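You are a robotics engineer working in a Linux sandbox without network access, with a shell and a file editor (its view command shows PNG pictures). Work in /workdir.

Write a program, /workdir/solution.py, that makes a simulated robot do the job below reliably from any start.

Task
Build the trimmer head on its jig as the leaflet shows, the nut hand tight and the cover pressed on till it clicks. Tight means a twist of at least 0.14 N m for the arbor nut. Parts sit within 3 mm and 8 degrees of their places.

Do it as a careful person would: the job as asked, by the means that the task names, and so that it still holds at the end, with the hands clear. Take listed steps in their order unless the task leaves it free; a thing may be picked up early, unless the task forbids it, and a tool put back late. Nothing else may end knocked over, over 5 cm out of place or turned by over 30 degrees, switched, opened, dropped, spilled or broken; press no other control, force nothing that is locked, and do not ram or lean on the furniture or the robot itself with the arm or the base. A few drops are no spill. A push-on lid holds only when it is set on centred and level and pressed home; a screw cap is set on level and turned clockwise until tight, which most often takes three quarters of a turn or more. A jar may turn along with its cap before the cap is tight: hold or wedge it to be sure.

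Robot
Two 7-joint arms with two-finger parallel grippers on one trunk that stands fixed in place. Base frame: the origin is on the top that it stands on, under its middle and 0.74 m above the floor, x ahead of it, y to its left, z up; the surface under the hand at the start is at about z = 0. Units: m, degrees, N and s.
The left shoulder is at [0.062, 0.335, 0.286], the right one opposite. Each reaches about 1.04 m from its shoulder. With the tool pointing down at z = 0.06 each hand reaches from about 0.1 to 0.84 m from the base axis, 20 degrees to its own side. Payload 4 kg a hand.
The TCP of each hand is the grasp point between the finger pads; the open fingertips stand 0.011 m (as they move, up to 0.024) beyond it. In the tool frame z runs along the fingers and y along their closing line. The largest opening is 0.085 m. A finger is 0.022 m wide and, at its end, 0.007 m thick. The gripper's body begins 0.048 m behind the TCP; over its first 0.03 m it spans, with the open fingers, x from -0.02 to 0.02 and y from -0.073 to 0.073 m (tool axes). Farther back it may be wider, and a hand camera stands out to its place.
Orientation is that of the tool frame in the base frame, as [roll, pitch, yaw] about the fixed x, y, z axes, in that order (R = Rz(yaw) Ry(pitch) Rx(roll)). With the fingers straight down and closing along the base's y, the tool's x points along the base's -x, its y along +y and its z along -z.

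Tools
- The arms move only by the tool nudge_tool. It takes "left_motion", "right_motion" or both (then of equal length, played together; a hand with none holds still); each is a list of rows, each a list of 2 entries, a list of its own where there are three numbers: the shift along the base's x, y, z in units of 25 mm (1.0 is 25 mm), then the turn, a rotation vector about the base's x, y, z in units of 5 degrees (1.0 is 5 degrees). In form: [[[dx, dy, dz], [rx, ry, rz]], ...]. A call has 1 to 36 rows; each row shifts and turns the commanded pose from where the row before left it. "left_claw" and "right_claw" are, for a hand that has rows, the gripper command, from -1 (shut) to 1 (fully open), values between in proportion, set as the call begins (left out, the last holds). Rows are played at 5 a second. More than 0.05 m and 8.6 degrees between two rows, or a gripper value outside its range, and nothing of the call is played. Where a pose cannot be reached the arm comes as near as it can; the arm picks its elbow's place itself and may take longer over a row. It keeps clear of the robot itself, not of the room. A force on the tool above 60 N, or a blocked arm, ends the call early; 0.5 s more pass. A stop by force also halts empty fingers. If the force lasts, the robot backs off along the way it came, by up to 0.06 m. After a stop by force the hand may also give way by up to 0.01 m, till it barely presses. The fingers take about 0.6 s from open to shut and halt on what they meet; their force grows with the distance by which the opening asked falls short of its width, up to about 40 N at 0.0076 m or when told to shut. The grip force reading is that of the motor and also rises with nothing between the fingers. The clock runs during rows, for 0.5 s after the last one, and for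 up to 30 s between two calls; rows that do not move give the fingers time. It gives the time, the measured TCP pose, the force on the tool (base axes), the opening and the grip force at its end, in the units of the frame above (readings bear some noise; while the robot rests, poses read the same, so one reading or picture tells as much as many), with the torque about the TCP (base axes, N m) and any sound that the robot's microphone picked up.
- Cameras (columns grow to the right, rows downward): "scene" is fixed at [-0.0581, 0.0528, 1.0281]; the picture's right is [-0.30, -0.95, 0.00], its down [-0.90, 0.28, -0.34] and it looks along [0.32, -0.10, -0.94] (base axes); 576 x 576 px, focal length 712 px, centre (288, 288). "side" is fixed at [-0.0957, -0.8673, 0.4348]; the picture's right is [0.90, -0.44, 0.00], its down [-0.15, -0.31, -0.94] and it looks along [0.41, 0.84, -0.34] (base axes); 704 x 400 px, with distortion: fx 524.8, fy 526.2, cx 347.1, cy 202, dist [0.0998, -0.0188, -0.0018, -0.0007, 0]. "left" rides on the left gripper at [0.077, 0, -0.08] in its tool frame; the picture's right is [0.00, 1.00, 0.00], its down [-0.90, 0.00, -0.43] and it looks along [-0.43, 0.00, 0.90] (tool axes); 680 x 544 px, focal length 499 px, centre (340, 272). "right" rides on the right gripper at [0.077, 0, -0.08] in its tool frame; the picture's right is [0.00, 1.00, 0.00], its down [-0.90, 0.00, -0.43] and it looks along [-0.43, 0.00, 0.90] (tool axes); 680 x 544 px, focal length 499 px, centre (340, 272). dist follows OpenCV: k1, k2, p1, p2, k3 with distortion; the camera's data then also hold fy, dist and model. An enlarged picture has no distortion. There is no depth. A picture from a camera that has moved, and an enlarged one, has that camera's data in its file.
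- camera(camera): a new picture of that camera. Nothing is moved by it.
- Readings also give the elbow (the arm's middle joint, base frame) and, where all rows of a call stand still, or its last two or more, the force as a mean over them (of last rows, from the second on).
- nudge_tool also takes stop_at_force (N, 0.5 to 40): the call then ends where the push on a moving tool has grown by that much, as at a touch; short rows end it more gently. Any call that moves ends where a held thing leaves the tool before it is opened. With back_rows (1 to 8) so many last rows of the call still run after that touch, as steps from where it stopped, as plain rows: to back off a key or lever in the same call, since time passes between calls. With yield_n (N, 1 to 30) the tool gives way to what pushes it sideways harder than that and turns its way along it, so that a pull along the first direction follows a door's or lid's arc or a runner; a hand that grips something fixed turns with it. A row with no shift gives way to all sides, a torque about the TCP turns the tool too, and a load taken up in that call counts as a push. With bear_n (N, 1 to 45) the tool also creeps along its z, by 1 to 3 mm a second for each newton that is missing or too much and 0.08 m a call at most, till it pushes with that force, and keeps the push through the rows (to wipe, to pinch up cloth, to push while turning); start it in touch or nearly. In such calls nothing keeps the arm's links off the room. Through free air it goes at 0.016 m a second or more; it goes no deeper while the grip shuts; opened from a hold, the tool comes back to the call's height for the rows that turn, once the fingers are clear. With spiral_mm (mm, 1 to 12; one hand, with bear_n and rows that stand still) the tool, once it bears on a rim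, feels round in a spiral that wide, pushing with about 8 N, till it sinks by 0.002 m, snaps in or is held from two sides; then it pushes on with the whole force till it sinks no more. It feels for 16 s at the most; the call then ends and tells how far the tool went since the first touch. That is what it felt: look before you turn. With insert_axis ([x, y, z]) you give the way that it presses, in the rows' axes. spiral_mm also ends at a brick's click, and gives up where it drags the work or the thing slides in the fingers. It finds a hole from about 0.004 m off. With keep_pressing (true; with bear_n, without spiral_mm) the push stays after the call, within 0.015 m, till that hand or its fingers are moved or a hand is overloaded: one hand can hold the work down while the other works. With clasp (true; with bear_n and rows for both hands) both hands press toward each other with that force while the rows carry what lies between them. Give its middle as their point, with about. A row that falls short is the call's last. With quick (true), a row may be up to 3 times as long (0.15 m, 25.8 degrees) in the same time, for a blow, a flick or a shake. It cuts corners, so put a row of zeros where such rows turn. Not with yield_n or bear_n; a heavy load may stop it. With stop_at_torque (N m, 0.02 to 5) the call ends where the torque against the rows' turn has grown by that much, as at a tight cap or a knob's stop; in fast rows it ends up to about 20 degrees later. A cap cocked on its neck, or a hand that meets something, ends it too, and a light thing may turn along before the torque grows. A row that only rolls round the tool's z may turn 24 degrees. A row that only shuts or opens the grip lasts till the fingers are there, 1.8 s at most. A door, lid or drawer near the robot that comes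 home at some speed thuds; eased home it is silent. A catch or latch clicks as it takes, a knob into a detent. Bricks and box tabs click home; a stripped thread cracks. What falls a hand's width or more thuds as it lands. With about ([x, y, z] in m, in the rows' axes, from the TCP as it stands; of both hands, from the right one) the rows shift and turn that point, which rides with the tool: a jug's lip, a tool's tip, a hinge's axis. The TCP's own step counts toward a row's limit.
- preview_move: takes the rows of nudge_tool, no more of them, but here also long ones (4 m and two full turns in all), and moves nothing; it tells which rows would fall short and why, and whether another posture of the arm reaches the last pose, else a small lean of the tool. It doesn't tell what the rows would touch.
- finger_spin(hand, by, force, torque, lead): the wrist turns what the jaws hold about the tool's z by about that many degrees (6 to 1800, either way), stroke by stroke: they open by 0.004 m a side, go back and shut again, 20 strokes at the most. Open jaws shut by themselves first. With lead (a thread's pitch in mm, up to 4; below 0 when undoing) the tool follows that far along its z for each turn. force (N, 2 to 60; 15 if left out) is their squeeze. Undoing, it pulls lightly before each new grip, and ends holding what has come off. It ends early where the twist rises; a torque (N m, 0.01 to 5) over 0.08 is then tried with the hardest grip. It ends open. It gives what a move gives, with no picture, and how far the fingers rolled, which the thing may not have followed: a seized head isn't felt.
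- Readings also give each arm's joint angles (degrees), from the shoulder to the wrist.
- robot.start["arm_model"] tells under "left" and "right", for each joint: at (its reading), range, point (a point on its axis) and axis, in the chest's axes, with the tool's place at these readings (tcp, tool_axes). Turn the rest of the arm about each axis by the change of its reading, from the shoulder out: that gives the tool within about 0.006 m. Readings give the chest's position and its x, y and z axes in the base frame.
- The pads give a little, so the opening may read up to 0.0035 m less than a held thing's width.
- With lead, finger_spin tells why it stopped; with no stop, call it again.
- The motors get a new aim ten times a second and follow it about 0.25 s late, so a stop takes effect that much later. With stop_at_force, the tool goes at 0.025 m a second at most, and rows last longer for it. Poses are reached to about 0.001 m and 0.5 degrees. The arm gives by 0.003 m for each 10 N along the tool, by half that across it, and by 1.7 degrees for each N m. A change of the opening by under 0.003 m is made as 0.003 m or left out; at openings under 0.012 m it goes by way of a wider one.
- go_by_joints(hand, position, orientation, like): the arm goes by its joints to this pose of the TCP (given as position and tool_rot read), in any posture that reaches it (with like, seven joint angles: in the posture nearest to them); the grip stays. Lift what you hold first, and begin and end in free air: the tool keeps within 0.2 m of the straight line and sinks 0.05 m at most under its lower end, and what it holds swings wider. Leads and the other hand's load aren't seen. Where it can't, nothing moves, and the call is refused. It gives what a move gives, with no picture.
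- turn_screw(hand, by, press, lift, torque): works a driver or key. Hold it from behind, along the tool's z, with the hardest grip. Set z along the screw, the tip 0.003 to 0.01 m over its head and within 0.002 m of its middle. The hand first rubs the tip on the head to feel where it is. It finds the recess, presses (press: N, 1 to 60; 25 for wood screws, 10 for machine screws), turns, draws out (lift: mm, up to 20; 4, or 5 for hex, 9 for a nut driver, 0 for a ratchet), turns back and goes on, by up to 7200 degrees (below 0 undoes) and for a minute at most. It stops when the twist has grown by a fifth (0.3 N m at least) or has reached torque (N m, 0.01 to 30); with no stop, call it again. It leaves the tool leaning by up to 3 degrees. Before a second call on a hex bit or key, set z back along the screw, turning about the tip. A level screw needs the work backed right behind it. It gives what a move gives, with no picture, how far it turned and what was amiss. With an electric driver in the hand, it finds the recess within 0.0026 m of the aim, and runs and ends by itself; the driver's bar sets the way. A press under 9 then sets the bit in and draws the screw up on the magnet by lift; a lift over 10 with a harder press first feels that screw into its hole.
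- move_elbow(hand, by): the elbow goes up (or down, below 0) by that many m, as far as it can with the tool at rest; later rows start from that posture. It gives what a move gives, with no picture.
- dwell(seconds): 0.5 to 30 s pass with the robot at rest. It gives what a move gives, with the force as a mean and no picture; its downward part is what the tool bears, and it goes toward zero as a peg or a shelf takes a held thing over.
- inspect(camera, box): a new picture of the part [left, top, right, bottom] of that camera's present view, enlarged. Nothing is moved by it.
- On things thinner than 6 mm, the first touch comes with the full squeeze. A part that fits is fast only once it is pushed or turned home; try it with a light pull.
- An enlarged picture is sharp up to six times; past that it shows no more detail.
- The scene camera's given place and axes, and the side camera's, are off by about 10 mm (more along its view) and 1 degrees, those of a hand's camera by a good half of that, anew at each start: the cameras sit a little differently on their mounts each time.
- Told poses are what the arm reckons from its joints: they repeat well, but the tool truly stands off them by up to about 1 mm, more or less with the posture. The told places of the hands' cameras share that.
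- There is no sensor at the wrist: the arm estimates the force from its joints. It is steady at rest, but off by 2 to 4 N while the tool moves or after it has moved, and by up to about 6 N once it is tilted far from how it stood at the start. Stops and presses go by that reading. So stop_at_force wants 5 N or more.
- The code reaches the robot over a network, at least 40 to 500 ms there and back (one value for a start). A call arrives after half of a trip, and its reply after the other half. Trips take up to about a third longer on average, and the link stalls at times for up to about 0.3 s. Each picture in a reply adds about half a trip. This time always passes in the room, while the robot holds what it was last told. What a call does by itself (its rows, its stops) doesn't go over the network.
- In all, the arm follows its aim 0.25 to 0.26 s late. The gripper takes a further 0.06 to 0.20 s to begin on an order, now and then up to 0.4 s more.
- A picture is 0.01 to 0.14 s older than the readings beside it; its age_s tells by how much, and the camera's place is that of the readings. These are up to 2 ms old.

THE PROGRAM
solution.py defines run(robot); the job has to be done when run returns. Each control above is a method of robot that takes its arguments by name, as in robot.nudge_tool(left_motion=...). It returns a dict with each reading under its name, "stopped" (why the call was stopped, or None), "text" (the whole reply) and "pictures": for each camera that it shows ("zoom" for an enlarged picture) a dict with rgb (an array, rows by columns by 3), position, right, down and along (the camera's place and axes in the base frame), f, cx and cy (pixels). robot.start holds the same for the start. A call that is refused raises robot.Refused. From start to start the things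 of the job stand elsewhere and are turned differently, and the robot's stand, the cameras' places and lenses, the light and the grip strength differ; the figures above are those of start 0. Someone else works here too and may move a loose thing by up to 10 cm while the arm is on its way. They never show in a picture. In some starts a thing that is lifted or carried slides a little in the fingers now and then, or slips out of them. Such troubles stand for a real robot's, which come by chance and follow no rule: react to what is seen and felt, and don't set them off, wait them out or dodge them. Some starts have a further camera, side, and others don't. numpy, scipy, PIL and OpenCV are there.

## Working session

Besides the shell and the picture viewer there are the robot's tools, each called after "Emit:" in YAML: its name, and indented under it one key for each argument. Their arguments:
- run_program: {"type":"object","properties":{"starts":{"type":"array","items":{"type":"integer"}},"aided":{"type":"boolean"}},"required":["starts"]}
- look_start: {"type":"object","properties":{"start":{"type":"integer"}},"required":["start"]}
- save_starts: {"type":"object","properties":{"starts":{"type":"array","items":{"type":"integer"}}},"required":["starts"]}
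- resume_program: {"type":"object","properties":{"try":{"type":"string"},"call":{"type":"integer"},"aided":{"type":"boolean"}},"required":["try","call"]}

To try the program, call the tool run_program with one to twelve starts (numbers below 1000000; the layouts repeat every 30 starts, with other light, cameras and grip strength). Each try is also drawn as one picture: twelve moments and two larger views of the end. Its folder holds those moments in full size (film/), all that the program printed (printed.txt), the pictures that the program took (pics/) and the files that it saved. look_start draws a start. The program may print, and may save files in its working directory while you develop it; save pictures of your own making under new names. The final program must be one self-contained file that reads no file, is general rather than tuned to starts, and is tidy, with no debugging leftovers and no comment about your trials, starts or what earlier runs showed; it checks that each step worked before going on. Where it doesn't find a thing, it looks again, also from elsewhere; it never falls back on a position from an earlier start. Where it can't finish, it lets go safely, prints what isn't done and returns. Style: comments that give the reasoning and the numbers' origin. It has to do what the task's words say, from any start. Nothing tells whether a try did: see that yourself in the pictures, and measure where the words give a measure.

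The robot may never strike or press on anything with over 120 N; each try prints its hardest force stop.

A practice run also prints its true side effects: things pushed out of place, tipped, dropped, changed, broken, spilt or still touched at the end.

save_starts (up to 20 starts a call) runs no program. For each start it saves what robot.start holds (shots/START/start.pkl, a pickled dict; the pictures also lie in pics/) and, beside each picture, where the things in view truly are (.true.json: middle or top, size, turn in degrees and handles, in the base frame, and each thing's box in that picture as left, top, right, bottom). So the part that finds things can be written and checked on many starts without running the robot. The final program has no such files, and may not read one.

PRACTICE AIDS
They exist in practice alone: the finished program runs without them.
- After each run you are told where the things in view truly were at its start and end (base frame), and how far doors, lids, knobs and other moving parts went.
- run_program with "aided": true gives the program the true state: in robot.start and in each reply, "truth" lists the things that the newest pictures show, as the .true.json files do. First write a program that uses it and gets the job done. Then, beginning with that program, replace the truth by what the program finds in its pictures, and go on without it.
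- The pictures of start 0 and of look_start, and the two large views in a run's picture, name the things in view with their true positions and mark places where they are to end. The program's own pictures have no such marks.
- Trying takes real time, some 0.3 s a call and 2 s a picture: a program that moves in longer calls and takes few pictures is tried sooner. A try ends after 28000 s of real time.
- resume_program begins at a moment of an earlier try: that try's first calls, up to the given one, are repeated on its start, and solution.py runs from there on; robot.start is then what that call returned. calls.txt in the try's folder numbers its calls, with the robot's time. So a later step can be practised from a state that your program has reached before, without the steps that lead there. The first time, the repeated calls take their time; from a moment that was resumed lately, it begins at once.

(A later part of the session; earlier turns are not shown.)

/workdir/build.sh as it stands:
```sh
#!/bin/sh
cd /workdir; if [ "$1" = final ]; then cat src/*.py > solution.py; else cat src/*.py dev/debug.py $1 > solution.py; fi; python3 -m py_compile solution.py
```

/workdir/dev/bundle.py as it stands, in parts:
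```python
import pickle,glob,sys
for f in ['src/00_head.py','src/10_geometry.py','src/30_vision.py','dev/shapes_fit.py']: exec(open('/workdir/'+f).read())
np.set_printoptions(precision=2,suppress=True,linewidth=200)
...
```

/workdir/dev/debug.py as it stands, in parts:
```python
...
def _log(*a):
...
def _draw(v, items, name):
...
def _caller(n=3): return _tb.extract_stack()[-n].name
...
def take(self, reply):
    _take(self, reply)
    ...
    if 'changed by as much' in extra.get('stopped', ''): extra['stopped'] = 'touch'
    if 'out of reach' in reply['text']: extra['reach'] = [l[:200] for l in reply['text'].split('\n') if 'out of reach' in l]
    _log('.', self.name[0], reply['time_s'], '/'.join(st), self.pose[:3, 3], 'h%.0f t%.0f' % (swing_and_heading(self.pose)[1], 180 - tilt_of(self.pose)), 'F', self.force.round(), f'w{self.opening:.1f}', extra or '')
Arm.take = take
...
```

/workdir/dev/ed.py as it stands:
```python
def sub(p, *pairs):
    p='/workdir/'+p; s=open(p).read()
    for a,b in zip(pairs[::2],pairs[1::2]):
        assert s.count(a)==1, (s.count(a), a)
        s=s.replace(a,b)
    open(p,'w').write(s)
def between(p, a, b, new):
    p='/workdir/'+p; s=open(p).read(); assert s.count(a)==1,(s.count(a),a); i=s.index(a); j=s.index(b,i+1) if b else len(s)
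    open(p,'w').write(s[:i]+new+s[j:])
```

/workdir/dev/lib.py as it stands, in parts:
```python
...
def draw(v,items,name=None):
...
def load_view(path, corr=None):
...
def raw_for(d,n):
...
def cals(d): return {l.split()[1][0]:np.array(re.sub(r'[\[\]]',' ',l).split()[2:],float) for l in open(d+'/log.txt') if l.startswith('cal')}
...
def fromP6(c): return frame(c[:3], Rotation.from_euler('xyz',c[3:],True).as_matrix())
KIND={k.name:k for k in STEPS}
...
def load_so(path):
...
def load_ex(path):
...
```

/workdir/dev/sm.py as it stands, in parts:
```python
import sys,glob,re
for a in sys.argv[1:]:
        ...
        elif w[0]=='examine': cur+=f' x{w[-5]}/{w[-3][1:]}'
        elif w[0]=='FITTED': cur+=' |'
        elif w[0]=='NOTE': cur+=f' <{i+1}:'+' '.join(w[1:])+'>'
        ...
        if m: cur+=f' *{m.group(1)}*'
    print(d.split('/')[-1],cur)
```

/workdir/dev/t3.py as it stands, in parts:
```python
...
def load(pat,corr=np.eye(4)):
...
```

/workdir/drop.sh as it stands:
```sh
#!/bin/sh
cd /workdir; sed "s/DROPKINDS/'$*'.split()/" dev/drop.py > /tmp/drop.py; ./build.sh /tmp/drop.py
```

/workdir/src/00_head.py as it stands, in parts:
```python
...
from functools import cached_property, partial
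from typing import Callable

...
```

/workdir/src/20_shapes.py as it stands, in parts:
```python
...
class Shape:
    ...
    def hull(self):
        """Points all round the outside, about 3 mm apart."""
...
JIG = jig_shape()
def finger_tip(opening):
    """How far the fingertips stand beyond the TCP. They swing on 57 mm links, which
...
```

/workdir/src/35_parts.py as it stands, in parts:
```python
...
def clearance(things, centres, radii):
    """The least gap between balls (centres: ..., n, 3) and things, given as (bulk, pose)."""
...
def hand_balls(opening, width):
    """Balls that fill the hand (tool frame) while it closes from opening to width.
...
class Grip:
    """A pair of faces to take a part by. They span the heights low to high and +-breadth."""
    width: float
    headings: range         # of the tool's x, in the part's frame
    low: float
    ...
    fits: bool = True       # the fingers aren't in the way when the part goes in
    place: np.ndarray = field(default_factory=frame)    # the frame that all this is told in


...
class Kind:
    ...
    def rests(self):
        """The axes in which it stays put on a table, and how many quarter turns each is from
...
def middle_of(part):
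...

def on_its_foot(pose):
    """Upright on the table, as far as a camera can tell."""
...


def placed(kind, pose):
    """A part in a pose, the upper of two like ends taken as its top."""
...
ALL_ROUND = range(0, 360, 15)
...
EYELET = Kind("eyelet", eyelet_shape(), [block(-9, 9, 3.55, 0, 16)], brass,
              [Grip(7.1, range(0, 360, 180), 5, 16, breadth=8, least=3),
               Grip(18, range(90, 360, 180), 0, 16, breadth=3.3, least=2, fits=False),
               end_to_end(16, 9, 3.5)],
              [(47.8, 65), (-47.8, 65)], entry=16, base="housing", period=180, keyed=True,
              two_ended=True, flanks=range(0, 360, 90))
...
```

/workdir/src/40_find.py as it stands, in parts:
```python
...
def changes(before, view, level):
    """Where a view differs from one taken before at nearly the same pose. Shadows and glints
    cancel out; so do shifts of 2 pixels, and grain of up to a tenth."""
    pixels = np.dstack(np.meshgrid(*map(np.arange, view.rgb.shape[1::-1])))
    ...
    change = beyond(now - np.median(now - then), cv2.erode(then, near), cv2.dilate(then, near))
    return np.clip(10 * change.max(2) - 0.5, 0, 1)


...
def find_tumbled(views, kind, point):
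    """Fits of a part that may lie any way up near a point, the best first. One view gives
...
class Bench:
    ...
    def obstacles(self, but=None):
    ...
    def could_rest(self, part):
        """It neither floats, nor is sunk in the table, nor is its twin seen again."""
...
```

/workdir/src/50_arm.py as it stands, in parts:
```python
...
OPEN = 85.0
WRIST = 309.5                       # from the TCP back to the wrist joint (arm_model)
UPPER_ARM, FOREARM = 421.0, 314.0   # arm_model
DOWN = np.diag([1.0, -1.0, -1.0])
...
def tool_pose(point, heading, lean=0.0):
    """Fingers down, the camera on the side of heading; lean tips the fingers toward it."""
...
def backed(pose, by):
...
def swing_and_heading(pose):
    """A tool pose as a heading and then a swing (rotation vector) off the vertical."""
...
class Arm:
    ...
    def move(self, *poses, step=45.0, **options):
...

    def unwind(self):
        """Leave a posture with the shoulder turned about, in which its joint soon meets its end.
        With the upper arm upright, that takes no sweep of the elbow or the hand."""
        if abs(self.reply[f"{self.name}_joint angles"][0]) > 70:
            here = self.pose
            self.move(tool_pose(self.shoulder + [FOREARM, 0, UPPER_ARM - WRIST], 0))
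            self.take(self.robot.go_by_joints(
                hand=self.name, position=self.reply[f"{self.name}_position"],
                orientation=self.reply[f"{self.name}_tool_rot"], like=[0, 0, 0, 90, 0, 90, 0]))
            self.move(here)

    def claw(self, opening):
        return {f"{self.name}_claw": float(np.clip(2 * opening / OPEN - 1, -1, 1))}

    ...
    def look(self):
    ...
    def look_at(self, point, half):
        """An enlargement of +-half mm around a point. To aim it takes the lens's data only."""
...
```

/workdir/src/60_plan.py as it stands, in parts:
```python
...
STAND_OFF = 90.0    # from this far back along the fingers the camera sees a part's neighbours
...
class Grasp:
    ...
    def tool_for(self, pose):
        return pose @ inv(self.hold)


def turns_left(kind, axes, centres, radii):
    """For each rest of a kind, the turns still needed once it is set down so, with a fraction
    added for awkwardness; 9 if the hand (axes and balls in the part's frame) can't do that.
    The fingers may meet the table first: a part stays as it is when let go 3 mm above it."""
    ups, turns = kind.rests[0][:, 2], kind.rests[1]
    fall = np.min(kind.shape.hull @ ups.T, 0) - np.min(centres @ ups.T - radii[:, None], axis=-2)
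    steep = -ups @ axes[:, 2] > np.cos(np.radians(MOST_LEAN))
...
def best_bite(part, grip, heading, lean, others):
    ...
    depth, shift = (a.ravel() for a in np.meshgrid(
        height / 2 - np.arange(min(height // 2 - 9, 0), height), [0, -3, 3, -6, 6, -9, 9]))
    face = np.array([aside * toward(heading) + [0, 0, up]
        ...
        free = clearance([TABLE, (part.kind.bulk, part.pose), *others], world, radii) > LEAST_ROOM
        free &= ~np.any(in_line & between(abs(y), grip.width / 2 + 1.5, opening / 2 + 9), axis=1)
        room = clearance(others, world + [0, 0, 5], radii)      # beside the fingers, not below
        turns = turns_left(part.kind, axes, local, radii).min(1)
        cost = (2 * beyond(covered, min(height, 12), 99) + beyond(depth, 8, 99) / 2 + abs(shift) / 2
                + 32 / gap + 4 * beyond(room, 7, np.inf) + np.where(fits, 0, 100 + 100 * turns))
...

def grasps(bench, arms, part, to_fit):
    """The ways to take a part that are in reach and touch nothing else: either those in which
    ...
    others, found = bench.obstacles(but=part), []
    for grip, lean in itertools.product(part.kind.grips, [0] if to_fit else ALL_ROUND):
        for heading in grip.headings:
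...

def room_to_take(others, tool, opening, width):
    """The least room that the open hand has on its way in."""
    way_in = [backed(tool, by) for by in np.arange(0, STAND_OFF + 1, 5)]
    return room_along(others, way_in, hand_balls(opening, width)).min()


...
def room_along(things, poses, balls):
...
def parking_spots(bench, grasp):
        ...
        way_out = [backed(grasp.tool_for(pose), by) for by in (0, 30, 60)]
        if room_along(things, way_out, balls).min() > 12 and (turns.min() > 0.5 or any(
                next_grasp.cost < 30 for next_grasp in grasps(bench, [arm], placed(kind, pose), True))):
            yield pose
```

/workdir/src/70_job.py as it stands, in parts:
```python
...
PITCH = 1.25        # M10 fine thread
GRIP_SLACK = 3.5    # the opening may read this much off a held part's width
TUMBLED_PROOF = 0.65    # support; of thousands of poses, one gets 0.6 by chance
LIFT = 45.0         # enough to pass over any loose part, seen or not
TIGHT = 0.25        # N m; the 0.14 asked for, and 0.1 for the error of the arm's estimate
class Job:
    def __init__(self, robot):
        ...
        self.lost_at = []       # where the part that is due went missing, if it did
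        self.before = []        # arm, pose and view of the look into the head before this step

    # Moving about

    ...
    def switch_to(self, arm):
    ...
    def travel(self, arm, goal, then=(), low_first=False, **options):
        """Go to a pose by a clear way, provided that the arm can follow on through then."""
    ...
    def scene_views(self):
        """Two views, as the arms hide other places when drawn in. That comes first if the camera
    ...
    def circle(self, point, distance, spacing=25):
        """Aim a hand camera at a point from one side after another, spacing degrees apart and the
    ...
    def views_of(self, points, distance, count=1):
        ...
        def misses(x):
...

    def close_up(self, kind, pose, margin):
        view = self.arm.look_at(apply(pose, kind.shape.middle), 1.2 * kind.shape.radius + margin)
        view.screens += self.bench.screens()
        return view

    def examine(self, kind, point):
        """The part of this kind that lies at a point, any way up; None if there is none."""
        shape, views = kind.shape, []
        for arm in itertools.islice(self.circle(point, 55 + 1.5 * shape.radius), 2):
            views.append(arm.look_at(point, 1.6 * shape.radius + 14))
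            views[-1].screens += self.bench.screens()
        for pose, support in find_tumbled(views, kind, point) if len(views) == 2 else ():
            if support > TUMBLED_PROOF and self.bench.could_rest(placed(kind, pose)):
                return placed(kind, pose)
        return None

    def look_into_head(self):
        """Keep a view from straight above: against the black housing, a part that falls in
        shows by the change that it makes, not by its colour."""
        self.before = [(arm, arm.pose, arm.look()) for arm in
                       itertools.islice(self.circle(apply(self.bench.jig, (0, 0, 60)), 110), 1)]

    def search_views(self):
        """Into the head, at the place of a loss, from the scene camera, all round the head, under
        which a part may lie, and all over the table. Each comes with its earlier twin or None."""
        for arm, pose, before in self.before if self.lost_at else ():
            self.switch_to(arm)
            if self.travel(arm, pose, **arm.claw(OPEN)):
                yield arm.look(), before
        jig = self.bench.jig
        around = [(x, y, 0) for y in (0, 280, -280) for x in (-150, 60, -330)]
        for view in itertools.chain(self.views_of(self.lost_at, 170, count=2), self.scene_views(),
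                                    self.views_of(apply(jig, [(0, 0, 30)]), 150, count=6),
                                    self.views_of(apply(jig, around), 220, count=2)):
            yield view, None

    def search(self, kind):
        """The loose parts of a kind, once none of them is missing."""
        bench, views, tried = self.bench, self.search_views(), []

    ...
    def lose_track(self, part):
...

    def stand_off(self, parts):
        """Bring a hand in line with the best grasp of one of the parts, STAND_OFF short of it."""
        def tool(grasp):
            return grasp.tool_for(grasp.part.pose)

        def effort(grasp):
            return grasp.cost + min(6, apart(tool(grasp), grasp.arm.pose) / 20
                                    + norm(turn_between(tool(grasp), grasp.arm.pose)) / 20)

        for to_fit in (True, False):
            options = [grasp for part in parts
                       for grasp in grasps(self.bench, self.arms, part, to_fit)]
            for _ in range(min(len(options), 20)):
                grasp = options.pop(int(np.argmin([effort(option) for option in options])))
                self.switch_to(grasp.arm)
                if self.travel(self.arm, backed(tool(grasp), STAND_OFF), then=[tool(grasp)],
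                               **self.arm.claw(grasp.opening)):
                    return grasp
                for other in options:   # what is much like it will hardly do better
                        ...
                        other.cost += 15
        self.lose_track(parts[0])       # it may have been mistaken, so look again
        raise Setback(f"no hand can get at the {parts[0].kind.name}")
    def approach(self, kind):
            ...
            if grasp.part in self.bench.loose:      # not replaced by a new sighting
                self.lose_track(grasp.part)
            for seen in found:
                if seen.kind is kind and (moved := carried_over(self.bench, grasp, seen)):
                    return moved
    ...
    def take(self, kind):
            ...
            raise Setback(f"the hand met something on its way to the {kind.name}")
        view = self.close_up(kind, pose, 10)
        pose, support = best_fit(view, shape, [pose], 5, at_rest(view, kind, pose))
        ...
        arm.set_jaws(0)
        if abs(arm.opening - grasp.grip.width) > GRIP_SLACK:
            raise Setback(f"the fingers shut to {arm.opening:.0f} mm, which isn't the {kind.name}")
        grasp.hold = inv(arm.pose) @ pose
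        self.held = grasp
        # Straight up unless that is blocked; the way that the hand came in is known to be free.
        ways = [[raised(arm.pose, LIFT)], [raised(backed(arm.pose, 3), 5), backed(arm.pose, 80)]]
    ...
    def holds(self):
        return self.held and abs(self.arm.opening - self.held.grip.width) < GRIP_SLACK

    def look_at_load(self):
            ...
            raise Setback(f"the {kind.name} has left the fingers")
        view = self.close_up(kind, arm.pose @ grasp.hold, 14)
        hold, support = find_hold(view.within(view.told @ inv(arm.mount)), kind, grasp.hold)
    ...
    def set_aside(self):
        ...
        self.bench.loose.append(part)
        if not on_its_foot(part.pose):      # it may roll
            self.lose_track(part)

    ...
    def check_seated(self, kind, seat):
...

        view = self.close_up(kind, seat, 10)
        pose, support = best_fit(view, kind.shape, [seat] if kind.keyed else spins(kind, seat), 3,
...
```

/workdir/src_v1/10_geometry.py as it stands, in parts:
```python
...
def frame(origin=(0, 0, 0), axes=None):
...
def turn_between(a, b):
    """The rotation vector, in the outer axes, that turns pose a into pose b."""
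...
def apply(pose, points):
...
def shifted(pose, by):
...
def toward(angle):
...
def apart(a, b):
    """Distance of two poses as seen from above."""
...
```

View /workdir/pics/a.png

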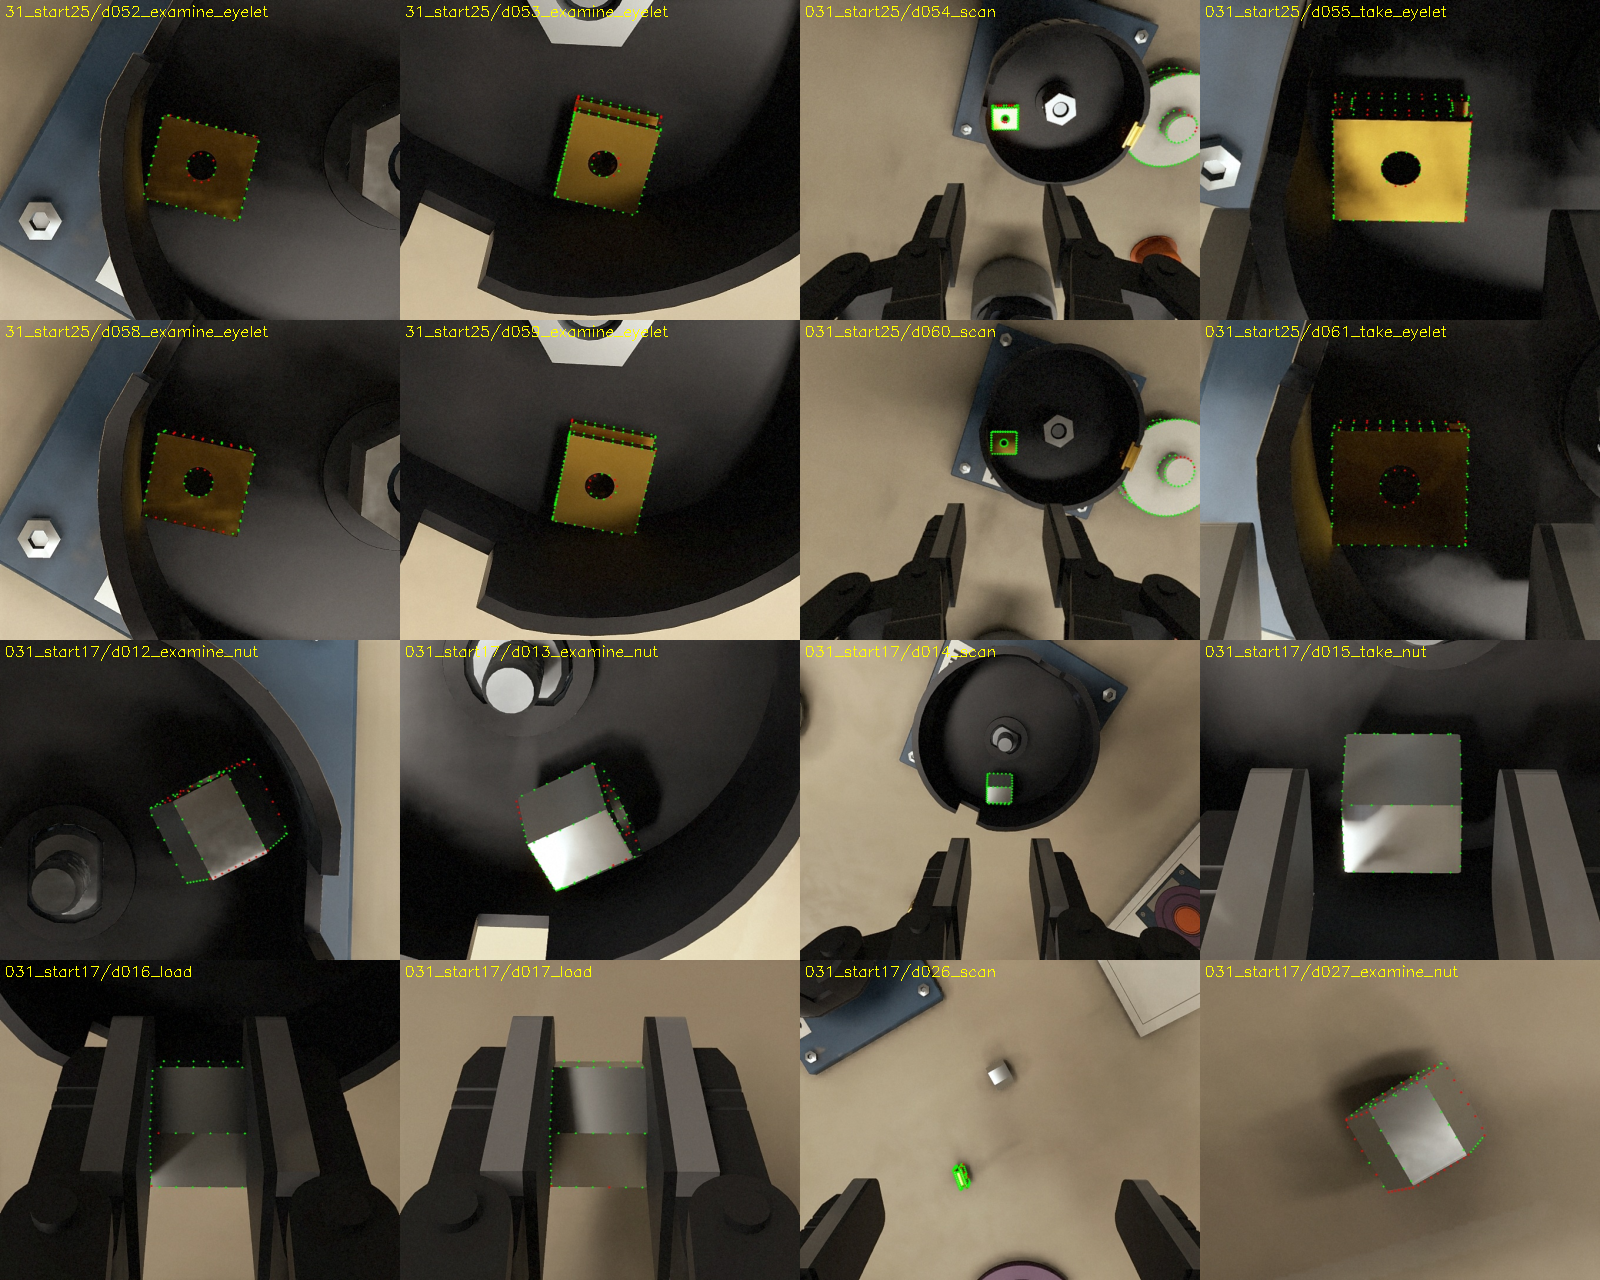

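```bash
cd /workdir && cat > /tmp/t.py <<'E'
exec(open('dev/lib.py').read())
d='runs/031_start25'
vs,k,p,dd=load_ex(d+'/ex059.pkl')
ims=[]
items=[(KIND[k].shape,p) for k,p in dd['fitted']]+[(JIG,dd['jig'])]
for v in vs:
    v.screens=[]; ims.append(draw(v,items))
for n in (60,61):
    v=load_view(raw_for(d,n),cals(d)['r'][:6]); ims.append(draw(v,items))
cv2.imwrite('pics/b.png',cv2.resize(np.hstack(ims),None,fx=.6,fy=.6,interpolation=cv2.INTER_AREA))
E
python3 /tmp/t.py; grep -E "examine|fit take|set_jaws|force" runs/031_start25/log.txt | tail -32 | cut -c1-150
```

```text
. r 653.3 set_jaws/stay [222.4 80.8 76.7] h20 t14 F [ 1. 1. -1.] w23.5
. r 655.5 set_jaws/stay [222.5 80.9 76.7] h20 t14 F [ 1. -3. -0.] w33.2
examine eyelet [237.6 83.2 53.4] -> [235.8 82. 52.7] tilt 81 12s 0.67 #64 #65
fit take eyelet [243.8 84.4 52.2 -0.9 -0.3 0.2 0. -1. ] 0.86 #67
. r 710.5 set_jaws/stay [224.4 82.2 78.6] h17 t6 F [-0. 2. -2.] w23.5
. r 712.5 set_jaws/stay [224.5 82.3 78.7] h17 t6 F [ 1. -4. -2.] w34.0
examine eyelet [237.7 83.1 53.4] -> [236.6 82.4 52.4] tilt 92 12s 0.80 #70 #71
fit take eyelet [244.4 84.4 52.2 -1. -0.3 0. -0. -1. ] 0.75 #73
. r 762.8 set_jaws/stay [221.9 81. 76.2] h16 t13 F [-0. 1. -1.] w23.5
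. r 764.9 set_jaws/stay [222. 81. 76.2] h17 t13 F [ 1. -3. 0.] w33.2
examine eyelet [237.6 83.2 53.4] -> [237.3 82.5 52.9] tilt 86 9s 0.90 #76 #77
fit take eyelet [244.8 84.5 53.1 -1. -0.3 0.1 -0. -1. ] 0.74 #79
. r 811.8 set_jaws/stay [223.6 82.5 76.9] h16 t11 F [ 0. 2. -1.] w23.5
. r 814.1 set_jaws/stay [223.7 82.5 76.8] h16 t11 F [ 1. -3. -1.] w34.0
examine eyelet [239.7 83.1 53.4] -> [238.2 82.8 52.5] tilt 93 9s 0.69 #82 #83
fit take eyelet [245.6 84.8 52.4 -1. -0.2 0. -0. -1. ] 0.69 #85
. r 864.5 set_jaws/stay [224.1 82.3 76.8] h15 t13 F [1. 0. 1.] w23.5
. r 866.0 set_jaws/stay [223.7 79.5 76.7] h14 t13 F [ 2. -2. -1.] w33.2
examine eyelet [239.7 83.1 53.4] -> [238.6 82.7 53. ] tilt 96 9s 0.78 #88 #89
fit take eyelet [247.3 84.7 52.8 -1. -0.2 0.1 -0. -1. ] 0.87 #91
. r 915.9 set_jaws/stay [227.3 84.5 77.1] h12 t9 F [ 1. 2. -1.] w23.9
. r 918.1 set_jaws/stay [227.4 84.6 77.1] h12 t9 F [ 1. -3. -1.] w34.4
examine eyelet [241.8 83.2 53.4] -> [240. 83.4 52.1] tilt 88 10s 0.71 #94 #95
. l 949.4 set_jaws/stay [242.1 83.5 123.4] h-60 t0 F [ 0. -1. 1.] w84.8
examine eyelet [241.8 83.2 53.4] -> [240.1 83.3 52.3] tilt 93 10s 0.73 #98 #99
fit take eyelet [246.5 84.9 52.8 -1. -0.2 0.1 0. -1. ] 0.75 #101
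. r 992.8 set_jaws/stay [223.7 84.5 79.2] h15 t13 F [ 0. -0. 0.] w19.1 {'stopped': 'stopped in row 1 (right hand): the force on the tool passed its li
. r 1004.8 set_jaws/stay [264.2 199.4 26.2] h61 t16 F [ 1. -2. 0.] w29.2 {'stops so far': '1, the hardest at 60 N'}
examine eyelet [241.8 85.2 53.4] -> [241. 84. 52.7] tilt 86 10s 0.64 #106 #107
fit take eyelet [249.1 85.5 52.4 -1. -0.2 0.1 -0. -1. ] 0.77 #109
. r 1053.9 set_jaws/stay [227.4 85.3 76.5] h10 t11 F [ 2. 1. -2.] w23.9 {'stops so far': '1, the hardest at 60 N'}
. r 1055.9 set_jaws/stay [227.5 85.2 76.5] h11 t11 F [-1. -3. -1.] w34.4 {'stops so far': '1, the hardest at 60 N'}
```

View /workdir/pics/b.png

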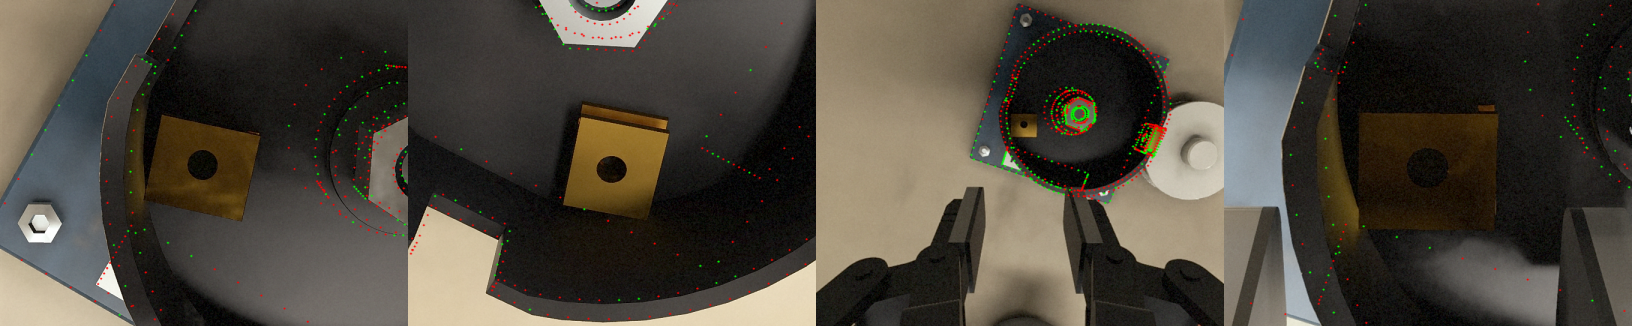

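```bash
cd /workdir && cat > /tmp/t.py <<'E'
exec(open('dev/lib.py').read())
hold=frame(axes=DOWN)@fromP6(np.array([-12.1,0,-20.6,132.8,-.3,90.7])); tool=inv(hold)
c,r=hand_balls(28,18)
ups=EYELET.rests[0][:,2]
print(turns_left(EYELET,tool[:3,:3],apply(tool,c),r-2), np.min(EYELET.shape.hull@ups.T,0)-np.min(apply(tool,c)@ups.T-r[:,None],0), -ups@tool[:3,2], c[np.argmin(apply(tool,c)@ups.T-r[:,None],0)])
b,arms,parts=load_so('runs/031_start16/so081.pkl')
for g in sorted(grasps(b,arms,parts[0],False),key=lambda g:g.cost)[:6]:
    t=inv(g.hold); print(g.arm.name,round(g.cost),g.grip.width,g.hold[:3,3],swing_and_heading(g.tool_for(parts[0].pose)),turns_left(EYELET,t[:3,:3],apply(t,c),r))
E
python3 /tmp/t.py; grep -B2 -A3 "no way" runs/031_start17/log.txt | awk '/no way/{n++; if(n>2) next} !/no way/{n=0} {print}' | head -42 | cut -c1-260
```

```text
[9. 9. 9. 9. 1. 9.] [270.89  64.38 302.24  63.71  -1.53   8.04] [-0.68 -0.01 -0.73  0.01  0.73  0.68] [[   0.      0.   -310.  ]
 [  -4.    -58.    -72.  ]
 [   0.      0.   -310.  ]
 [   4.     58.    -72.  ]
 [ -11.     21.5    24.24]
 [  82.      0.    -90.  ]]
right 151 18 [11.66  0.   20.59] (array([45.15,  0.13,  0.  ]), np.float64(-90.10924725420014)) [9.   9.   9.   9.   1.   0.05]
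right 152 18 [-11.66   0.    20.59] (array([45.15,  0.13,  0.  ]), np.float64(89.89075274579987)) [9.   9.   9.   9.   1.   0.05]
right 157 18 [-10.    -0.    21.31] (array([60.15,  0.09,  0.  ]), np.float64(89.85928857912411)) [9. 9. 9. 9. 1. 0.]
right 211 16 [ 0.   8.  21.8] (array([0.15, 0.19, 0.  ]), np.float64(-0.029417576646749325)) [9. 9. 9. 9. 1. 9.]
left 211 18 [ 8.    0.   22.24] (array([0.15, 0.19, 0.  ]), np.float64(-90.02941757664676)) [9. 9. 9. 9. 1. 9.]
left 211 16 [ 0.   8.  21.8] (array([0.15, 0.19, 0.  ]), np.float64(-0.029417576646749325)) [9. 9. 9. 9. 1. 9.]
. l 522.4 park/unwind [373.7 335.7 397.6] h0 t0 F [ 1. -0. 1.] w85.3
. l 523.6 unwind/move [498.7 316.2 440. ] h0 t0 F [-2. -0. 1.] w85.3
no way r 3 [ -49. -331. 207.] h180 t20 right hand would fall short: row 11, 12, 13 (row 11: joint 6 at its end (1 is at the shoulder); short by 0.023 m and 8.0 degrees; another posture of the arm reaches the last pose)
no way r 3 [ -39. -294. 207.] h150 t20 right hand would fall short: row 9, 10 (row 9: joint 6 at its end (1 is at the shoulder); short by 0.008 m and 2.0 degrees; another posture of the arm reaches the last pose)
. r 530.1 travel/move [ -37.7 -294.9 206.5] h150 t20 F [-2. -0. 3.] w84.8
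scan -> [] 1.4s #72
. r 540.6 travel/move [ 473.6 -379.5 69.3] h30 t20 F [-1. -0. 2.] w84.8
--
. l 922.0 add/move [ 356. -257.1 73.9] h-101 t0 F [-0. -2. -0.] w7.1
load [ -0.6 -0.1 -30.1 0.2 0.3 179.8] 0.78 #108
no way l 4 [356. -98. 95.] h0 t0 left hand would fall short: row 5, 6, 7, 8, 9 (row 5: joint 7 at its end (1 is at the shoulder); short by 0.004 m and 3.0 degrees; another posture of the arm reaches the last pose)
no way l 4 [356. -98. 95.] h0 t0 left hand would fall short: row 5, 6, 7, 8, 9, 10 (row 5: joint 7 at its end (1 is at the shoulder); short by 0.006 m and 8.0 degrees; another posture of the arm reaches the last pose)
. l 927.9 travel/move [355.8 -2.5 125. ] h0 t0 F [ 2. -2. 3.] w7.1
load [ -0.6 -0.1 -30.1 0.2 0.4 180. ] 0.86 #109
seat [-1.1 0.5 0. 0. 0. -0.6]
--
scan -> [] 0.3s #118
. l 1003.0 travel/move [334.1 -65.6 118.8] h-60 t20 F [ 2. -1. 2.] w85.3
no way l 1 [346. -85. 123.] h30 t0 left hand would fall short: row 5, 6 (row 5: joint 7 at its end (1 is at the shoulder); short by 0.004 m and 15.0 degrees; another posture of the arm reaches the last pose)
no way l 3 [346. -85. 123.] h30 t0 left hand would fall short: row 6, 7, 8 (row 6: joint 7 at its end (1 is at the shoulder); short by 0.004 m and 15.0 degrees; another posture of the arm reaches the last pose)
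. l 1009.4 travel/move [499.5 319.1 440.7] h-0 t0 F [ 3. -2. 1.] w85.3
. r 1012.8 travel/move [348.7 -83.8 123.2] h30 t0 F [0. 0. 0.] w85.3
examine eyelet [345.7 -85.1 53.4] -> [345.6 -85.7 55.3] tilt 1 10s 0.71 #120 #121
--
scan -> [] 0.2s #122
. l 1035.3 travel/move [319.4 53.9 69.9] h-90 t20 F [ 2. -2. 2.] w85.3
no way l 3 [320. 30. 74.] h90 t0 left hand would fall short: row 11, 12, 13, 14, 15, 16, 17 (row 11: joint 6, 7 at its end (1 is at the shoulder); short by 0.003 m and 16.0 degrees; another posture of the arm reaches the last pose)
no way l 3 [320. 30. 74.] h90 t0 left hand would fall short: row 12, 13, 14, 15, 16, 17, 18, 19, 20, 21 (row 12: joint 6, 7 at its end (1 is at the shoulder); short by 0.003 m and 9.0 degrees; another posture of the arm reaches the last pose)
. l 1039.3 travel/move [500. 319.1 440.8] h0 t0 F [ 1. -1. 1.] w85.3
. r 1043.5 travel/move [320.1 29.8 74.1] h90 t0 F [1. 0. 2.] w85.3
examine eyelet [319.9 29.8 4.7] -> [304.3 6.8 -4.7] tilt 89 12s 0.52 #124 #125
--
scan -> [] 0.3s #128
. l 1086.9 travel/move [336.5 -64.4 119.2] h-60 t20 F [ 3. -1. 4.] w85.3
no way l 1 [348. -85. 123.] h30 t0 left hand would fall short: row 5, 6 (row 5: joint 7 at its end (1 is at the shoulder); short by 0.004 m and 15.0 degrees; another posture of the arm reaches the last pose)
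no way l 3 [348. -85. 123.] h30 t0 left hand would fall short: row 6, 7, 8 (row 6: joint 7 at its end (1 is at the shoulder); short by 0.004 m and 15.0 degrees; another posture of the arm reaches the last pose)
. l 1094.2 travel/move [499.3 317.6 441.6] h0 t0 F [-1. -3. -1.] w85.3
. r 1097.6 travel/move [347.7 -85.2 123.1] h30 t0 F [-0. -1. 2.] w85.3
examine eyelet [347.8 -85. 53.4] -> [344.9 -85.2 54.2] tilt 6 12s 0.66 #130 #131
--
scan -> [] 0.3s #132
. l 1121.5 travel/move [334.3 -63.7 119.3] h-60 t20 F [ 2. -0. 2.] w85.3
```

```bash
cd /workdir && ls runs/031_start17 | grep -v -E "^d[0-9]|^so|^ex"; grep -n "unwind\|no way l" runs/031_start17/log.txt | awk '/no way/{n++; if(n>1) next} !/no way/{n=0} {print}' | cut -c1-140 | head -20; grep -n go_by runs/031_start17/calls.txt | cut -c1-220; python3 - <<'E'
import pickle,glob
d=pickle.load(open(sorted(glob.glob('/workdir/shots/17/start.pkl'))[0],'rb'))
print(d['left_joint angles'],d['arm_model']['left']['range'])
E
```

```text
calls.txt
film
film.png
log.txt
pics
printed.txt
175:. l 516.0 unwind/move [373.4 335.9 397.6] h0 t0 F [ 3. -0. 2.] w85.3
176:. l 522.4 park/unwind [373.7 335.7 397.6] h0 t0 F [ 1. -0. 1.] w85.3
177:. l 523.6 unwind/move [498.7 316.2 440. ] h0 t0 F [-2. -0. 1.] w85.3
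303:no way l 4 [356. -98. 95.] h0 t0 left hand would fall short: row 5, 6, 7, 8, 9 (row 5: joint 7 at its end (1 is at the shoulder); short 
580:. r 1181.3 unwind/move [ 371.3 -334.4 397.3] h-0 t0 F [0. 0. 2.] w85.3
581:. r 1187.4 park/unwind [ 371.5 -334.7 396.8] h0 t0 F [ 1. 0. -1.] w85.3
582:. r 1189.3 unwind/move [ 496.7 -317.6 442.7] h-0 t0 F [-1. -1. 0.] w85.3
586:. l 1196.0 unwind/move [372.8 334.5 397.5] h0 t1 F [-0. -2. 3.] w85.3
591:no way l 1 [348. -85. 123.] h30 t0 left hand would fall short: row 5, 6 (row 5: joint 7 at its end (1 is at the shoulder); short by 0.00
321:321 522.4 s go_by_joints
791:791 1187.4 s go_by_joints
[-5.3, 20.4, -41.7, 92.5, 14.2, 72.4, 141.3] [[-175.0, 175.0], [-126.0, 126.0], [-175.0, 175.0], [2.0, 145.0], [-175.0, 175.0], [-117.0, 117.0], [-175.0, 175.0]]
```

```bash
cd /workdir && cat > /tmp/e.py <<'E'
exec(open('dev/ed.py').read())
sub('src/40_find.py','np.clip(10 * change.max(2) - 0.5, 0, 1)','np.clip(5 * change.max(2) - 0.3, 0, 1)',
'and grain of up to a tenth','and the grain')
sub('src/35_parts.py','''    place: np.ndarray = field(default_factory=frame)    # the frame that all this is told in
''','''    give: float = 0.0       # so much narrower the part may get by turning between the pads
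    place: np.ndarray = field(default_factory=frame)    # the frame that all this is told in

    def explains(self, opening):
        """The opening may read 3.5 mm off the width of what is held."""
        return -3.5 - self.give < opening - self.width < 3.5
''','''def on_its_foot(pose):''','''def pinches(part):
    """Grips across a part from any side, on whatever corners it turns that way. They serve
    to bring it out of a nook in which its faces can't be reached."""
    place = inv(part.pose) @ frame(middle_of(part))
    hull = apply(inv(place), part.kind.shape.hull)
    widths = [2 * np.abs(hull @ toward(heading + 90)).max() for heading in ALL_ROUND]
    return [Grip(width, [heading], hull[:, 2].min(), hull[:, 2].max(), breadth=2, least=3,
                 fits=False, give=width - min(widths), place=place)
            for heading, width in zip(ALL_ROUND, widths)]


def on_its_foot(pose):''','    headings: range         #','    headings: Sequence      #')
sub('src/00_head.py','import Callable','import Callable, Sequence')
sub('src/60_plan.py','''        turns = turns_left(part.kind, axes, local, radii).min(1)
''','''        turns = turns_left(part.kind, axes, local, 1.3 * radii).min(1)      # with room to spare
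''','def grasps(bench, arms, part, to_fit):','def grasps(bench, arms, part, grips, to_fit):',
'itertools.product(part.kind.grips, [0]','itertools.product(grips, [0]',
'''def room_to_take(others, tool, opening, width):
    """The least room that the open hand has on its way in."""
    way_in = [backed(tool, by) for by in np.arange(0, STAND_OFF + 1, 5)]
    return room_along(others, way_in, hand_balls(opening, width)).min()
''','''def grasps_by_rank(bench, arms, parts):
    """First the grasps to fit one of the parts, then those to move it, then mere pinches."""
    for pinch, to_fit in ((False, True), (False, False), (True, False)):
        yield [grasp for part in parts for grasp
               in grasps(bench, arms, part, pinches(part) if pinch else part.kind.grips, to_fit)]


def room_to_take(others, tool, opening, width):
    """The least room that the open hand has on its way in."""
    way_in = [backed(tool, by) for by in np.arange(0, STAND_OFF + 1, 5)]
    return room_along(others, way_in, hand_balls(opening, width)).min()
''','''        free &= ~np.any(in_line''','''        for narrower in np.arange(grip.width, opening, 6):      # nothing else comes between
            shut, _ = hand_balls(narrower, grip.width)
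            free &= clearance(others, apply(part.pose, origins[:, None] + shut @ axes.T), radii) > 0
        free &= ~np.any(in_line''',
'''        if room_along(things, way_out, balls).min() > 12 and (turns.min() > 0.5 or any(
                next_grasp.cost < 30 for next_grasp in grasps(bench, [arm], placed(kind, pose), True))):
''','''        if room_along(things, way_out, balls).min() > 12 and (turns.min() > 0.5 or any(
                again.cost < 30
                for again in grasps(bench, [arm], placed(kind, pose), kind.grips, to_fit=True))):
''','''        return pose @ inv(self.hold)
''','''        return pose @ inv(self.hold)

    @property
    def tool(self):
        return self.tool_for(self.part.pose)

    def is_like(self, tool):
        return norm((self.tool - tool)[:3, 3]) < 20 and norm(turn_between(self.tool, tool)) < 35
''')
between('src/70_job.py','    def stand_off(self, parts):','        self.lose_track(parts[0])','''    def stand_off(self, parts):
        """Bring a hand in line with the best grasp of one of the parts, STAND_OFF short of it."""
        def effort(grasp):
            return grasp.cost + min(6, apart(grasp.tool, grasp.arm.pose) / 20
                                    + norm(turn_between(grasp.tool, grasp.arm.pose)) / 20)

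        for options in grasps_by_rank(self.bench, self.arms, parts):
            options = [grasp for grasp in options if not any(map(grasp.is_like, self.misses))]
            for _ in range(min(len(options), 20)):
                grasp = options.pop(int(np.argmin([effort(option) for option in options])))
                self.switch_to(grasp.arm)
                if self.travel(self.arm, backed(grasp.tool, STAND_OFF), then=[grasp.tool],
                               **self.arm.claw(grasp.opening)):
                    return grasp
                for other in options:   # what is much like it will hardly do better
                    other.cost += 15 * (other.arm is self.arm and other.is_like(grasp.tool))
        self.misses = []
''')
between('src/70_job.py','    def examine(self, kind, point):','    def look_into_head(','''    def examine(self, kind, point):
        """The part of this kind that lies at a point, any way up; None if there is none. Of
        thousands of poses some fit two views by chance, so a further view has to bear it out."""
        shape = kind.shape
        views = (self.close_up(point, 1.6 * shape.radius + 14)
                 for _ in self.circle(point, 55 + 1.5 * shape.radius))
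        pair = list(itertools.islice(views, 2))
        poses = [pose for pose, support in (find_tumbled(pair, kind, point) if pair[1:] else ())
                 if support > kind.proof - 0.08 and self.bench.could_rest(placed(kind, pose))]
        for view in itertools.islice(views, 3 if poses else 0):
            pose = refine([*pair, view], shape, poses[0], [1, 1, 1, 3, 3, 3], 1)[0]
            if refine([view], shape, pose, [0.5, 0.5, 0.5, 0, 0, 0], 1)[1] > kind.proof + 0.08:
                return placed(kind, pose)
        return None

''')
sub('src/70_job.py','''GRIP_SLACK = 3.5    # the opening may read this much off a held part's width
TUMBLED_PROOF = 0.65    # support; of thousands of poses, one gets 0.6 by chance
''','','''    def close_up(self, kind, pose, margin):
        view = self.arm.look_at(apply(pose, kind.shape.middle), 1.2 * kind.shape.radius + margin)
''','''    def close_up(self, point, half):
        view = self.arm.look_at(point, half)
''','self.close_up(kind, pose, 10)','self.close_up(middle_of(grasp.part), 1.2 * shape.radius + 10)',
'self.close_up(kind, arm.pose @ grasp.hold, 14)','self.close_up(apply(arm.pose @ grasp.hold, kind.shape.middle),\n                             1.2 * kind.shape.radius + 14)',
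'self.close_up(kind, seat, 10)','self.close_up(apply(seat, kind.shape.middle), 1.2 * kind.shape.radius + 10)',
'abs(arm.opening - grasp.grip.width) > GRIP_SLACK','not grasp.grip.explains(arm.opening)',
'abs(self.arm.opening - self.held.grip.width) < GRIP_SLACK','self.held.grip.explains(self.arm.opening)',
'''        self.lose_track(grasp.part)
        # A last look''','''        self.lose_track(grasp.part)
        self.misses.append(grasp.tool)
        # A last look''','''        self.held = grasp
''','''        self.held, self.misses = grasp, []
''','''before this step
''','''before this step
        self.misses = []        # tool poses of grasps that have failed since the last good one
''','''        if not on_its_foot(part.pose):      # it may roll
''','''        if not on_its_foot(part.pose) and part.kind.flanks is ALL_ROUND:    # it may roll
''')
between('src/70_job.py','    def search_views(self):','    def search(self','''    def search_views(self):
        """At the place of a loss, into the head, from the scene camera, all round the head, under
        which a part may lie, and all over the table. Each comes with its earlier twin or None."""
        for view in self.views_of(self.lost_at, 170, count=2):
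            yield view, None
        for arm, pose, before in self.before if self.lost_at else ():
            self.switch_to(arm)
            if self.travel(arm, pose, **arm.claw(OPEN)):
                yield arm.look(), before
        jig = self.bench.jig
        around = [(x, y, 0) for y in (0, 280, -280) for x in (-150, 60, -330)]
        for view in itertools.chain(self.scene_views(),
                                    self.views_of(apply(jig, [(0, 0, 30)]), 150, count=6),
                                    self.views_of(apply(jig, around), 220, count=2)):
            yield view, None

''')
between('src/50_arm.py','    def unwind(self):','    def claw(','''    def unwind(self):
        """Leave a posture with a rolling joint turned about, in which it soon meets its end.
        With the upper arm upright, that takes no sweep of the elbow or the hand."""
        if np.abs(self.reply[f"{self.name}_joint angles"][::2]).max() > 70:
            here = self.pose
            self.move(tool_pose(self.shoulder + [FOREARM, 0, UPPER_ARM - WRIST], 0))
            with suppress(self.robot.Refused):
                self.take(self.robot.go_by_joints(
                    hand=self.name, position=self.reply[f"{self.name}_position"],
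                    orientation=self.reply[f"{self.name}_tool_rot"], like=[0, 0, 0, 90, 0, 90, 0]))
            self.move(here)

''')
sub('dev/debug.py',"extra or '')","extra or '', ('J' + str(np.round(reply[self.name + '_joint angles']).astype(int))) * ('travel' in st or 'unwind' in st))")
E
python3 /tmp/e.py; cat >> dev/debug.py <<'E'
_refine = refine
def refine(views, shape, pose, spread, reach):
    p, s = _refine(views, shape, pose, spread, reach)
    if len(views) == 1 and _caller() == 'examine': _log('  verify', f'{s:.2f}', _draw(views[0], [(shape, p)], 'verify'))
    return p, s
E
sed -i "s/        elif w\[0\]=='FITTED'/        elif w[0]=='verify': cur+='v'+w[1][2:]\n        elif w[0]=='FITTED'/; s/    print(d.split('\/')\[-1\],cur)/    if not os.environ.get('V'): cur=re.sub(r' g-?[0-9.]+(?=[ ~]|$)| c[0-9.]+','',cur)\n    print(d.split('\/')[-1],re.sub('~{3,}','~~~',cur)[:1200])/; s/^import sys/import os,sys/" dev/sm.py
cat > /tmp/t.py <<'E'
exec(open('dev/lib.py').read())
for f in ('runs/031_start16/so081.pkl','runs/031_start25/so053.pkl','runs/031_start17/so121.pkl'):
  b,arms,parts=load_so(f); t=time.time()
  for gs in grasps_by_rank(b,arms,parts):
    print(f,len(gs),round(time.time()-t,1))
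    for g in sorted(gs,key=lambda g:g.cost)[:2]: print('  ',g.arm.name,round(g.cost),g.grip.width,g.opening,g.tool[:3,3],*swing_and_heading(g.tool))
E
python3 /tmp/t.py
```

```text
runs/031_start16/so081.pkl 0 0.0
runs/031_start16/so081.pkl 27 1.4
   right 151 18 34 [ 420.86 -148.63   26.67] [45.15  0.13  0.  ] -90.10924725420014
   right 157 18 34 [ 420.84 -155.77   23.17] [60.15  0.09  0.  ] 89.85928857912411
runs/031_start16/so081.pkl 190 8.8
   left 211 23.831258465752086 39.831258465752086 [ 420.79 -134.26   25.33] [-0. -0. -0.] -45.00000000000002
   right 211 22.619140306732046 38.61914030673205 [ 420.79 -134.26   25.4 ] [-0. -0. -0.] 29.999999999999993
runs/031_start25/so053.pkl 0 0.1
runs/031_start25/so053.pkl 0 1.4
runs/031_start25/so053.pkl 0 8.7
runs/031_start17/so121.pkl 0 0.2
runs/031_start17/so121.pkl 0 1.6
runs/031_start17/so121.pkl 8 10.5
   right 143 16.98833730857882 20.98833730857882 [347.94 -77.01  75.62] [-0.  0.  0.] 75.00000000000001
   left 149 16.98833730857882 20.98833730857882 [347.94 -77.01  75.62] [-0.  0.  0.] 75.00000000000001
```

```bash
cd /workdir && cat > /tmp/e.py <<'E'
exec(open('dev/ed.py').read())
sub('src/60_plan.py','[0, -3, 3, -6, 6, -9, 9]','np.arange(-12, 13, 3)','[0] if to_fit else ALL_ROUND','[0] if to_fit else [*ALL_ROUND, 7, -7]')
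sub('src/35_parts.py','breadth=2, least=3,','breadth=4, least=2,')
E
python3 /tmp/e.py; python3 /tmp/t.py | tail -12; ./drop.sh nut eyelet
```

```text
   right 157 18 34 [ 420.84 -155.77   23.17] [60.15  0.09  0.  ] 89.85928857912411
runs/031_start16/so081.pkl 273 12.2
   right 158 18.02409980159772 34.02409980159772 [ 420.79 -150.27   23.54] [60. -0.  0.] 89.99999999999999
   left 211 23.831258465752086 39.831258465752086 [ 420.79 -134.26   25.33] [-0. -0. -0.] -45.00000000000002
runs/031_start25/so053.pkl 0 0.1
runs/031_start25/so053.pkl 0 1.7
runs/031_start25/so053.pkl 0 12.3
runs/031_start17/so121.pkl 0 0.2
runs/031_start17/so121.pkl 0 2.2
runs/031_start17/so121.pkl 24 15.9
   right 141 16.98833730857882 24.98833730857882 [348.72 -74.11  75.62] [-0.  0.  0.] 75.00000000000001
   right 146 16.98833730857882 24.98833730857882 [349.4  -71.57  75.99] [-6.76  1.81  0.  ] 75.00000000000001
```

```bash
cd /workdir && cat > /tmp/t2.py <<'E'
exec(open('dev/lib.py').read())
b,arms,parts=load_so('runs/031_start25/so053.pkl'); p=parts[0]
print([(q.kind.name,q.pose[:3,3]) for q in b.fitted], middle_of(p), p.pose)
others=b.obstacles(but=p); m=middle_of(p)
for g in pinches(p)[7:10]:
  h=g.headings[0]
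  for lean in (0,7,15):
    for sh in (6,9,12):
      t=tool_pose(m,h,lean); t=shifted(backed(t,finger_tip(g.width)-1.5),-sh*t[:3,0]); c,r=hand_balls(g.width+4,g.width); w=apply(t,c)
      cl=clearance(others,w[:,None],r[:,None]); i=cl.argmin(); print(h,round(g.width,1),lean,sh,round(cl[i],1),c[i],r[i],w[i,2].round(),end=' | ')
    print()
E
python3 /tmp/t2.py
```

```text
[('housing', array([255.15,  49.24,  45.  ])), ('nut', array([254.66,  49.92,  53.  ])), ('eyelet', array([254.86,   2.36,  65.  ]))] [234.58  80.56  52.91] [[ -0.28  -0.05  -0.96 242.25]
 [  0.96  -0.03  -0.28  82.8 ]
 [ -0.02  -1.     0.06  52.44]
 [  0.     0.     0.     1.  ]]
105 16.3 0 6 -3.6 [  4.   -20.15 -10.71] 9.0 86.0 | 105 16.3 0 9 -3.1 [  4.   -20.15 -10.71] 9.0 86.0 | 105 16.3 0 12 -2.1 [  4.   -20.15 -10.71] 9.0 86.0 | 
105 16.3 7 6 -3.2 [  4.   -20.15 -10.71] 9.0 86.0 | 105 16.3 7 9 -2.2 [  4.   -20.15 -10.71] 9.0 86.0 | 105 16.3 7 12 -1.0 [  4.   -20.15 -10.71] 9.0 85.0 | 
105 16.3 15 6 -1.9 [  4.   -20.15 -10.71] 9.0 85.0 | 105 16.3 15 9 -0.7 [  4.   -20.15 -10.71] 9.0 84.0 | 105 16.3 15 12 0.0 [-4.   10.15 24.29] 0.0 47.0 | 
120 19.8 0 6 -2.4 [  4.   -21.88 -10.82] 9.0 86.0 | 120 19.8 0 9 -0.8 [  4.   -21.88 -10.82] 9.0 86.0 | 120 19.8 0 12 1.1 [  4.   -21.88 -10.82] 9.0 86.0 | 
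120 19.8 7 6 -0.4 [  4.   -21.88 -10.82] 9.0 86.0 | 120 19.8 7 9 0.0 [-11.    11.88  24.18] 0.0 49.0 | 120 19.8 7 12 0.0 [-11.    11.88  24.18] 0.0 49.0 | 
120 19.8 15 6 0.0 [-4.   11.88 24.18] 0.0 49.0 | 120 19.8 15 9 0.0 [-4.   11.88 24.18] 0.0 48.0 | 120 19.8 15 12 0.0 [-4.   11.88 24.18] 0.0 47.0 | 
135 22.7 0 6 -3.6 [  4.    23.33 -10.95] 9.0 86.0 | 135 22.7 0 9 -3.2 [  4.    23.33 -10.95] 9.0 86.0 | 135 22.7 0 12 -2.1 [  4.    23.33 -10.95] 9.0 86.0 | 
135 22.7 7 6 -3.3 [  4.    23.33 -10.95] 9.0 86.0 | 135 22.7 7 9 -2.2 [  4.    23.33 -10.95] 9.0 86.0 | 135 22.7 7 12 -0.9 [  4.    23.33 -10.95] 9.0 85.0 | 
135 22.7 15 6 -1.9 [  4.    23.33 -10.95] 9.0 85.0 | 135 22.7 15 9 -0.6 [  4.    23.33 -10.95] 9.0 84.0 | 135 22.7 15 12 0.0 [-4.   13.33 24.05] 0.0 47.0 | 
```

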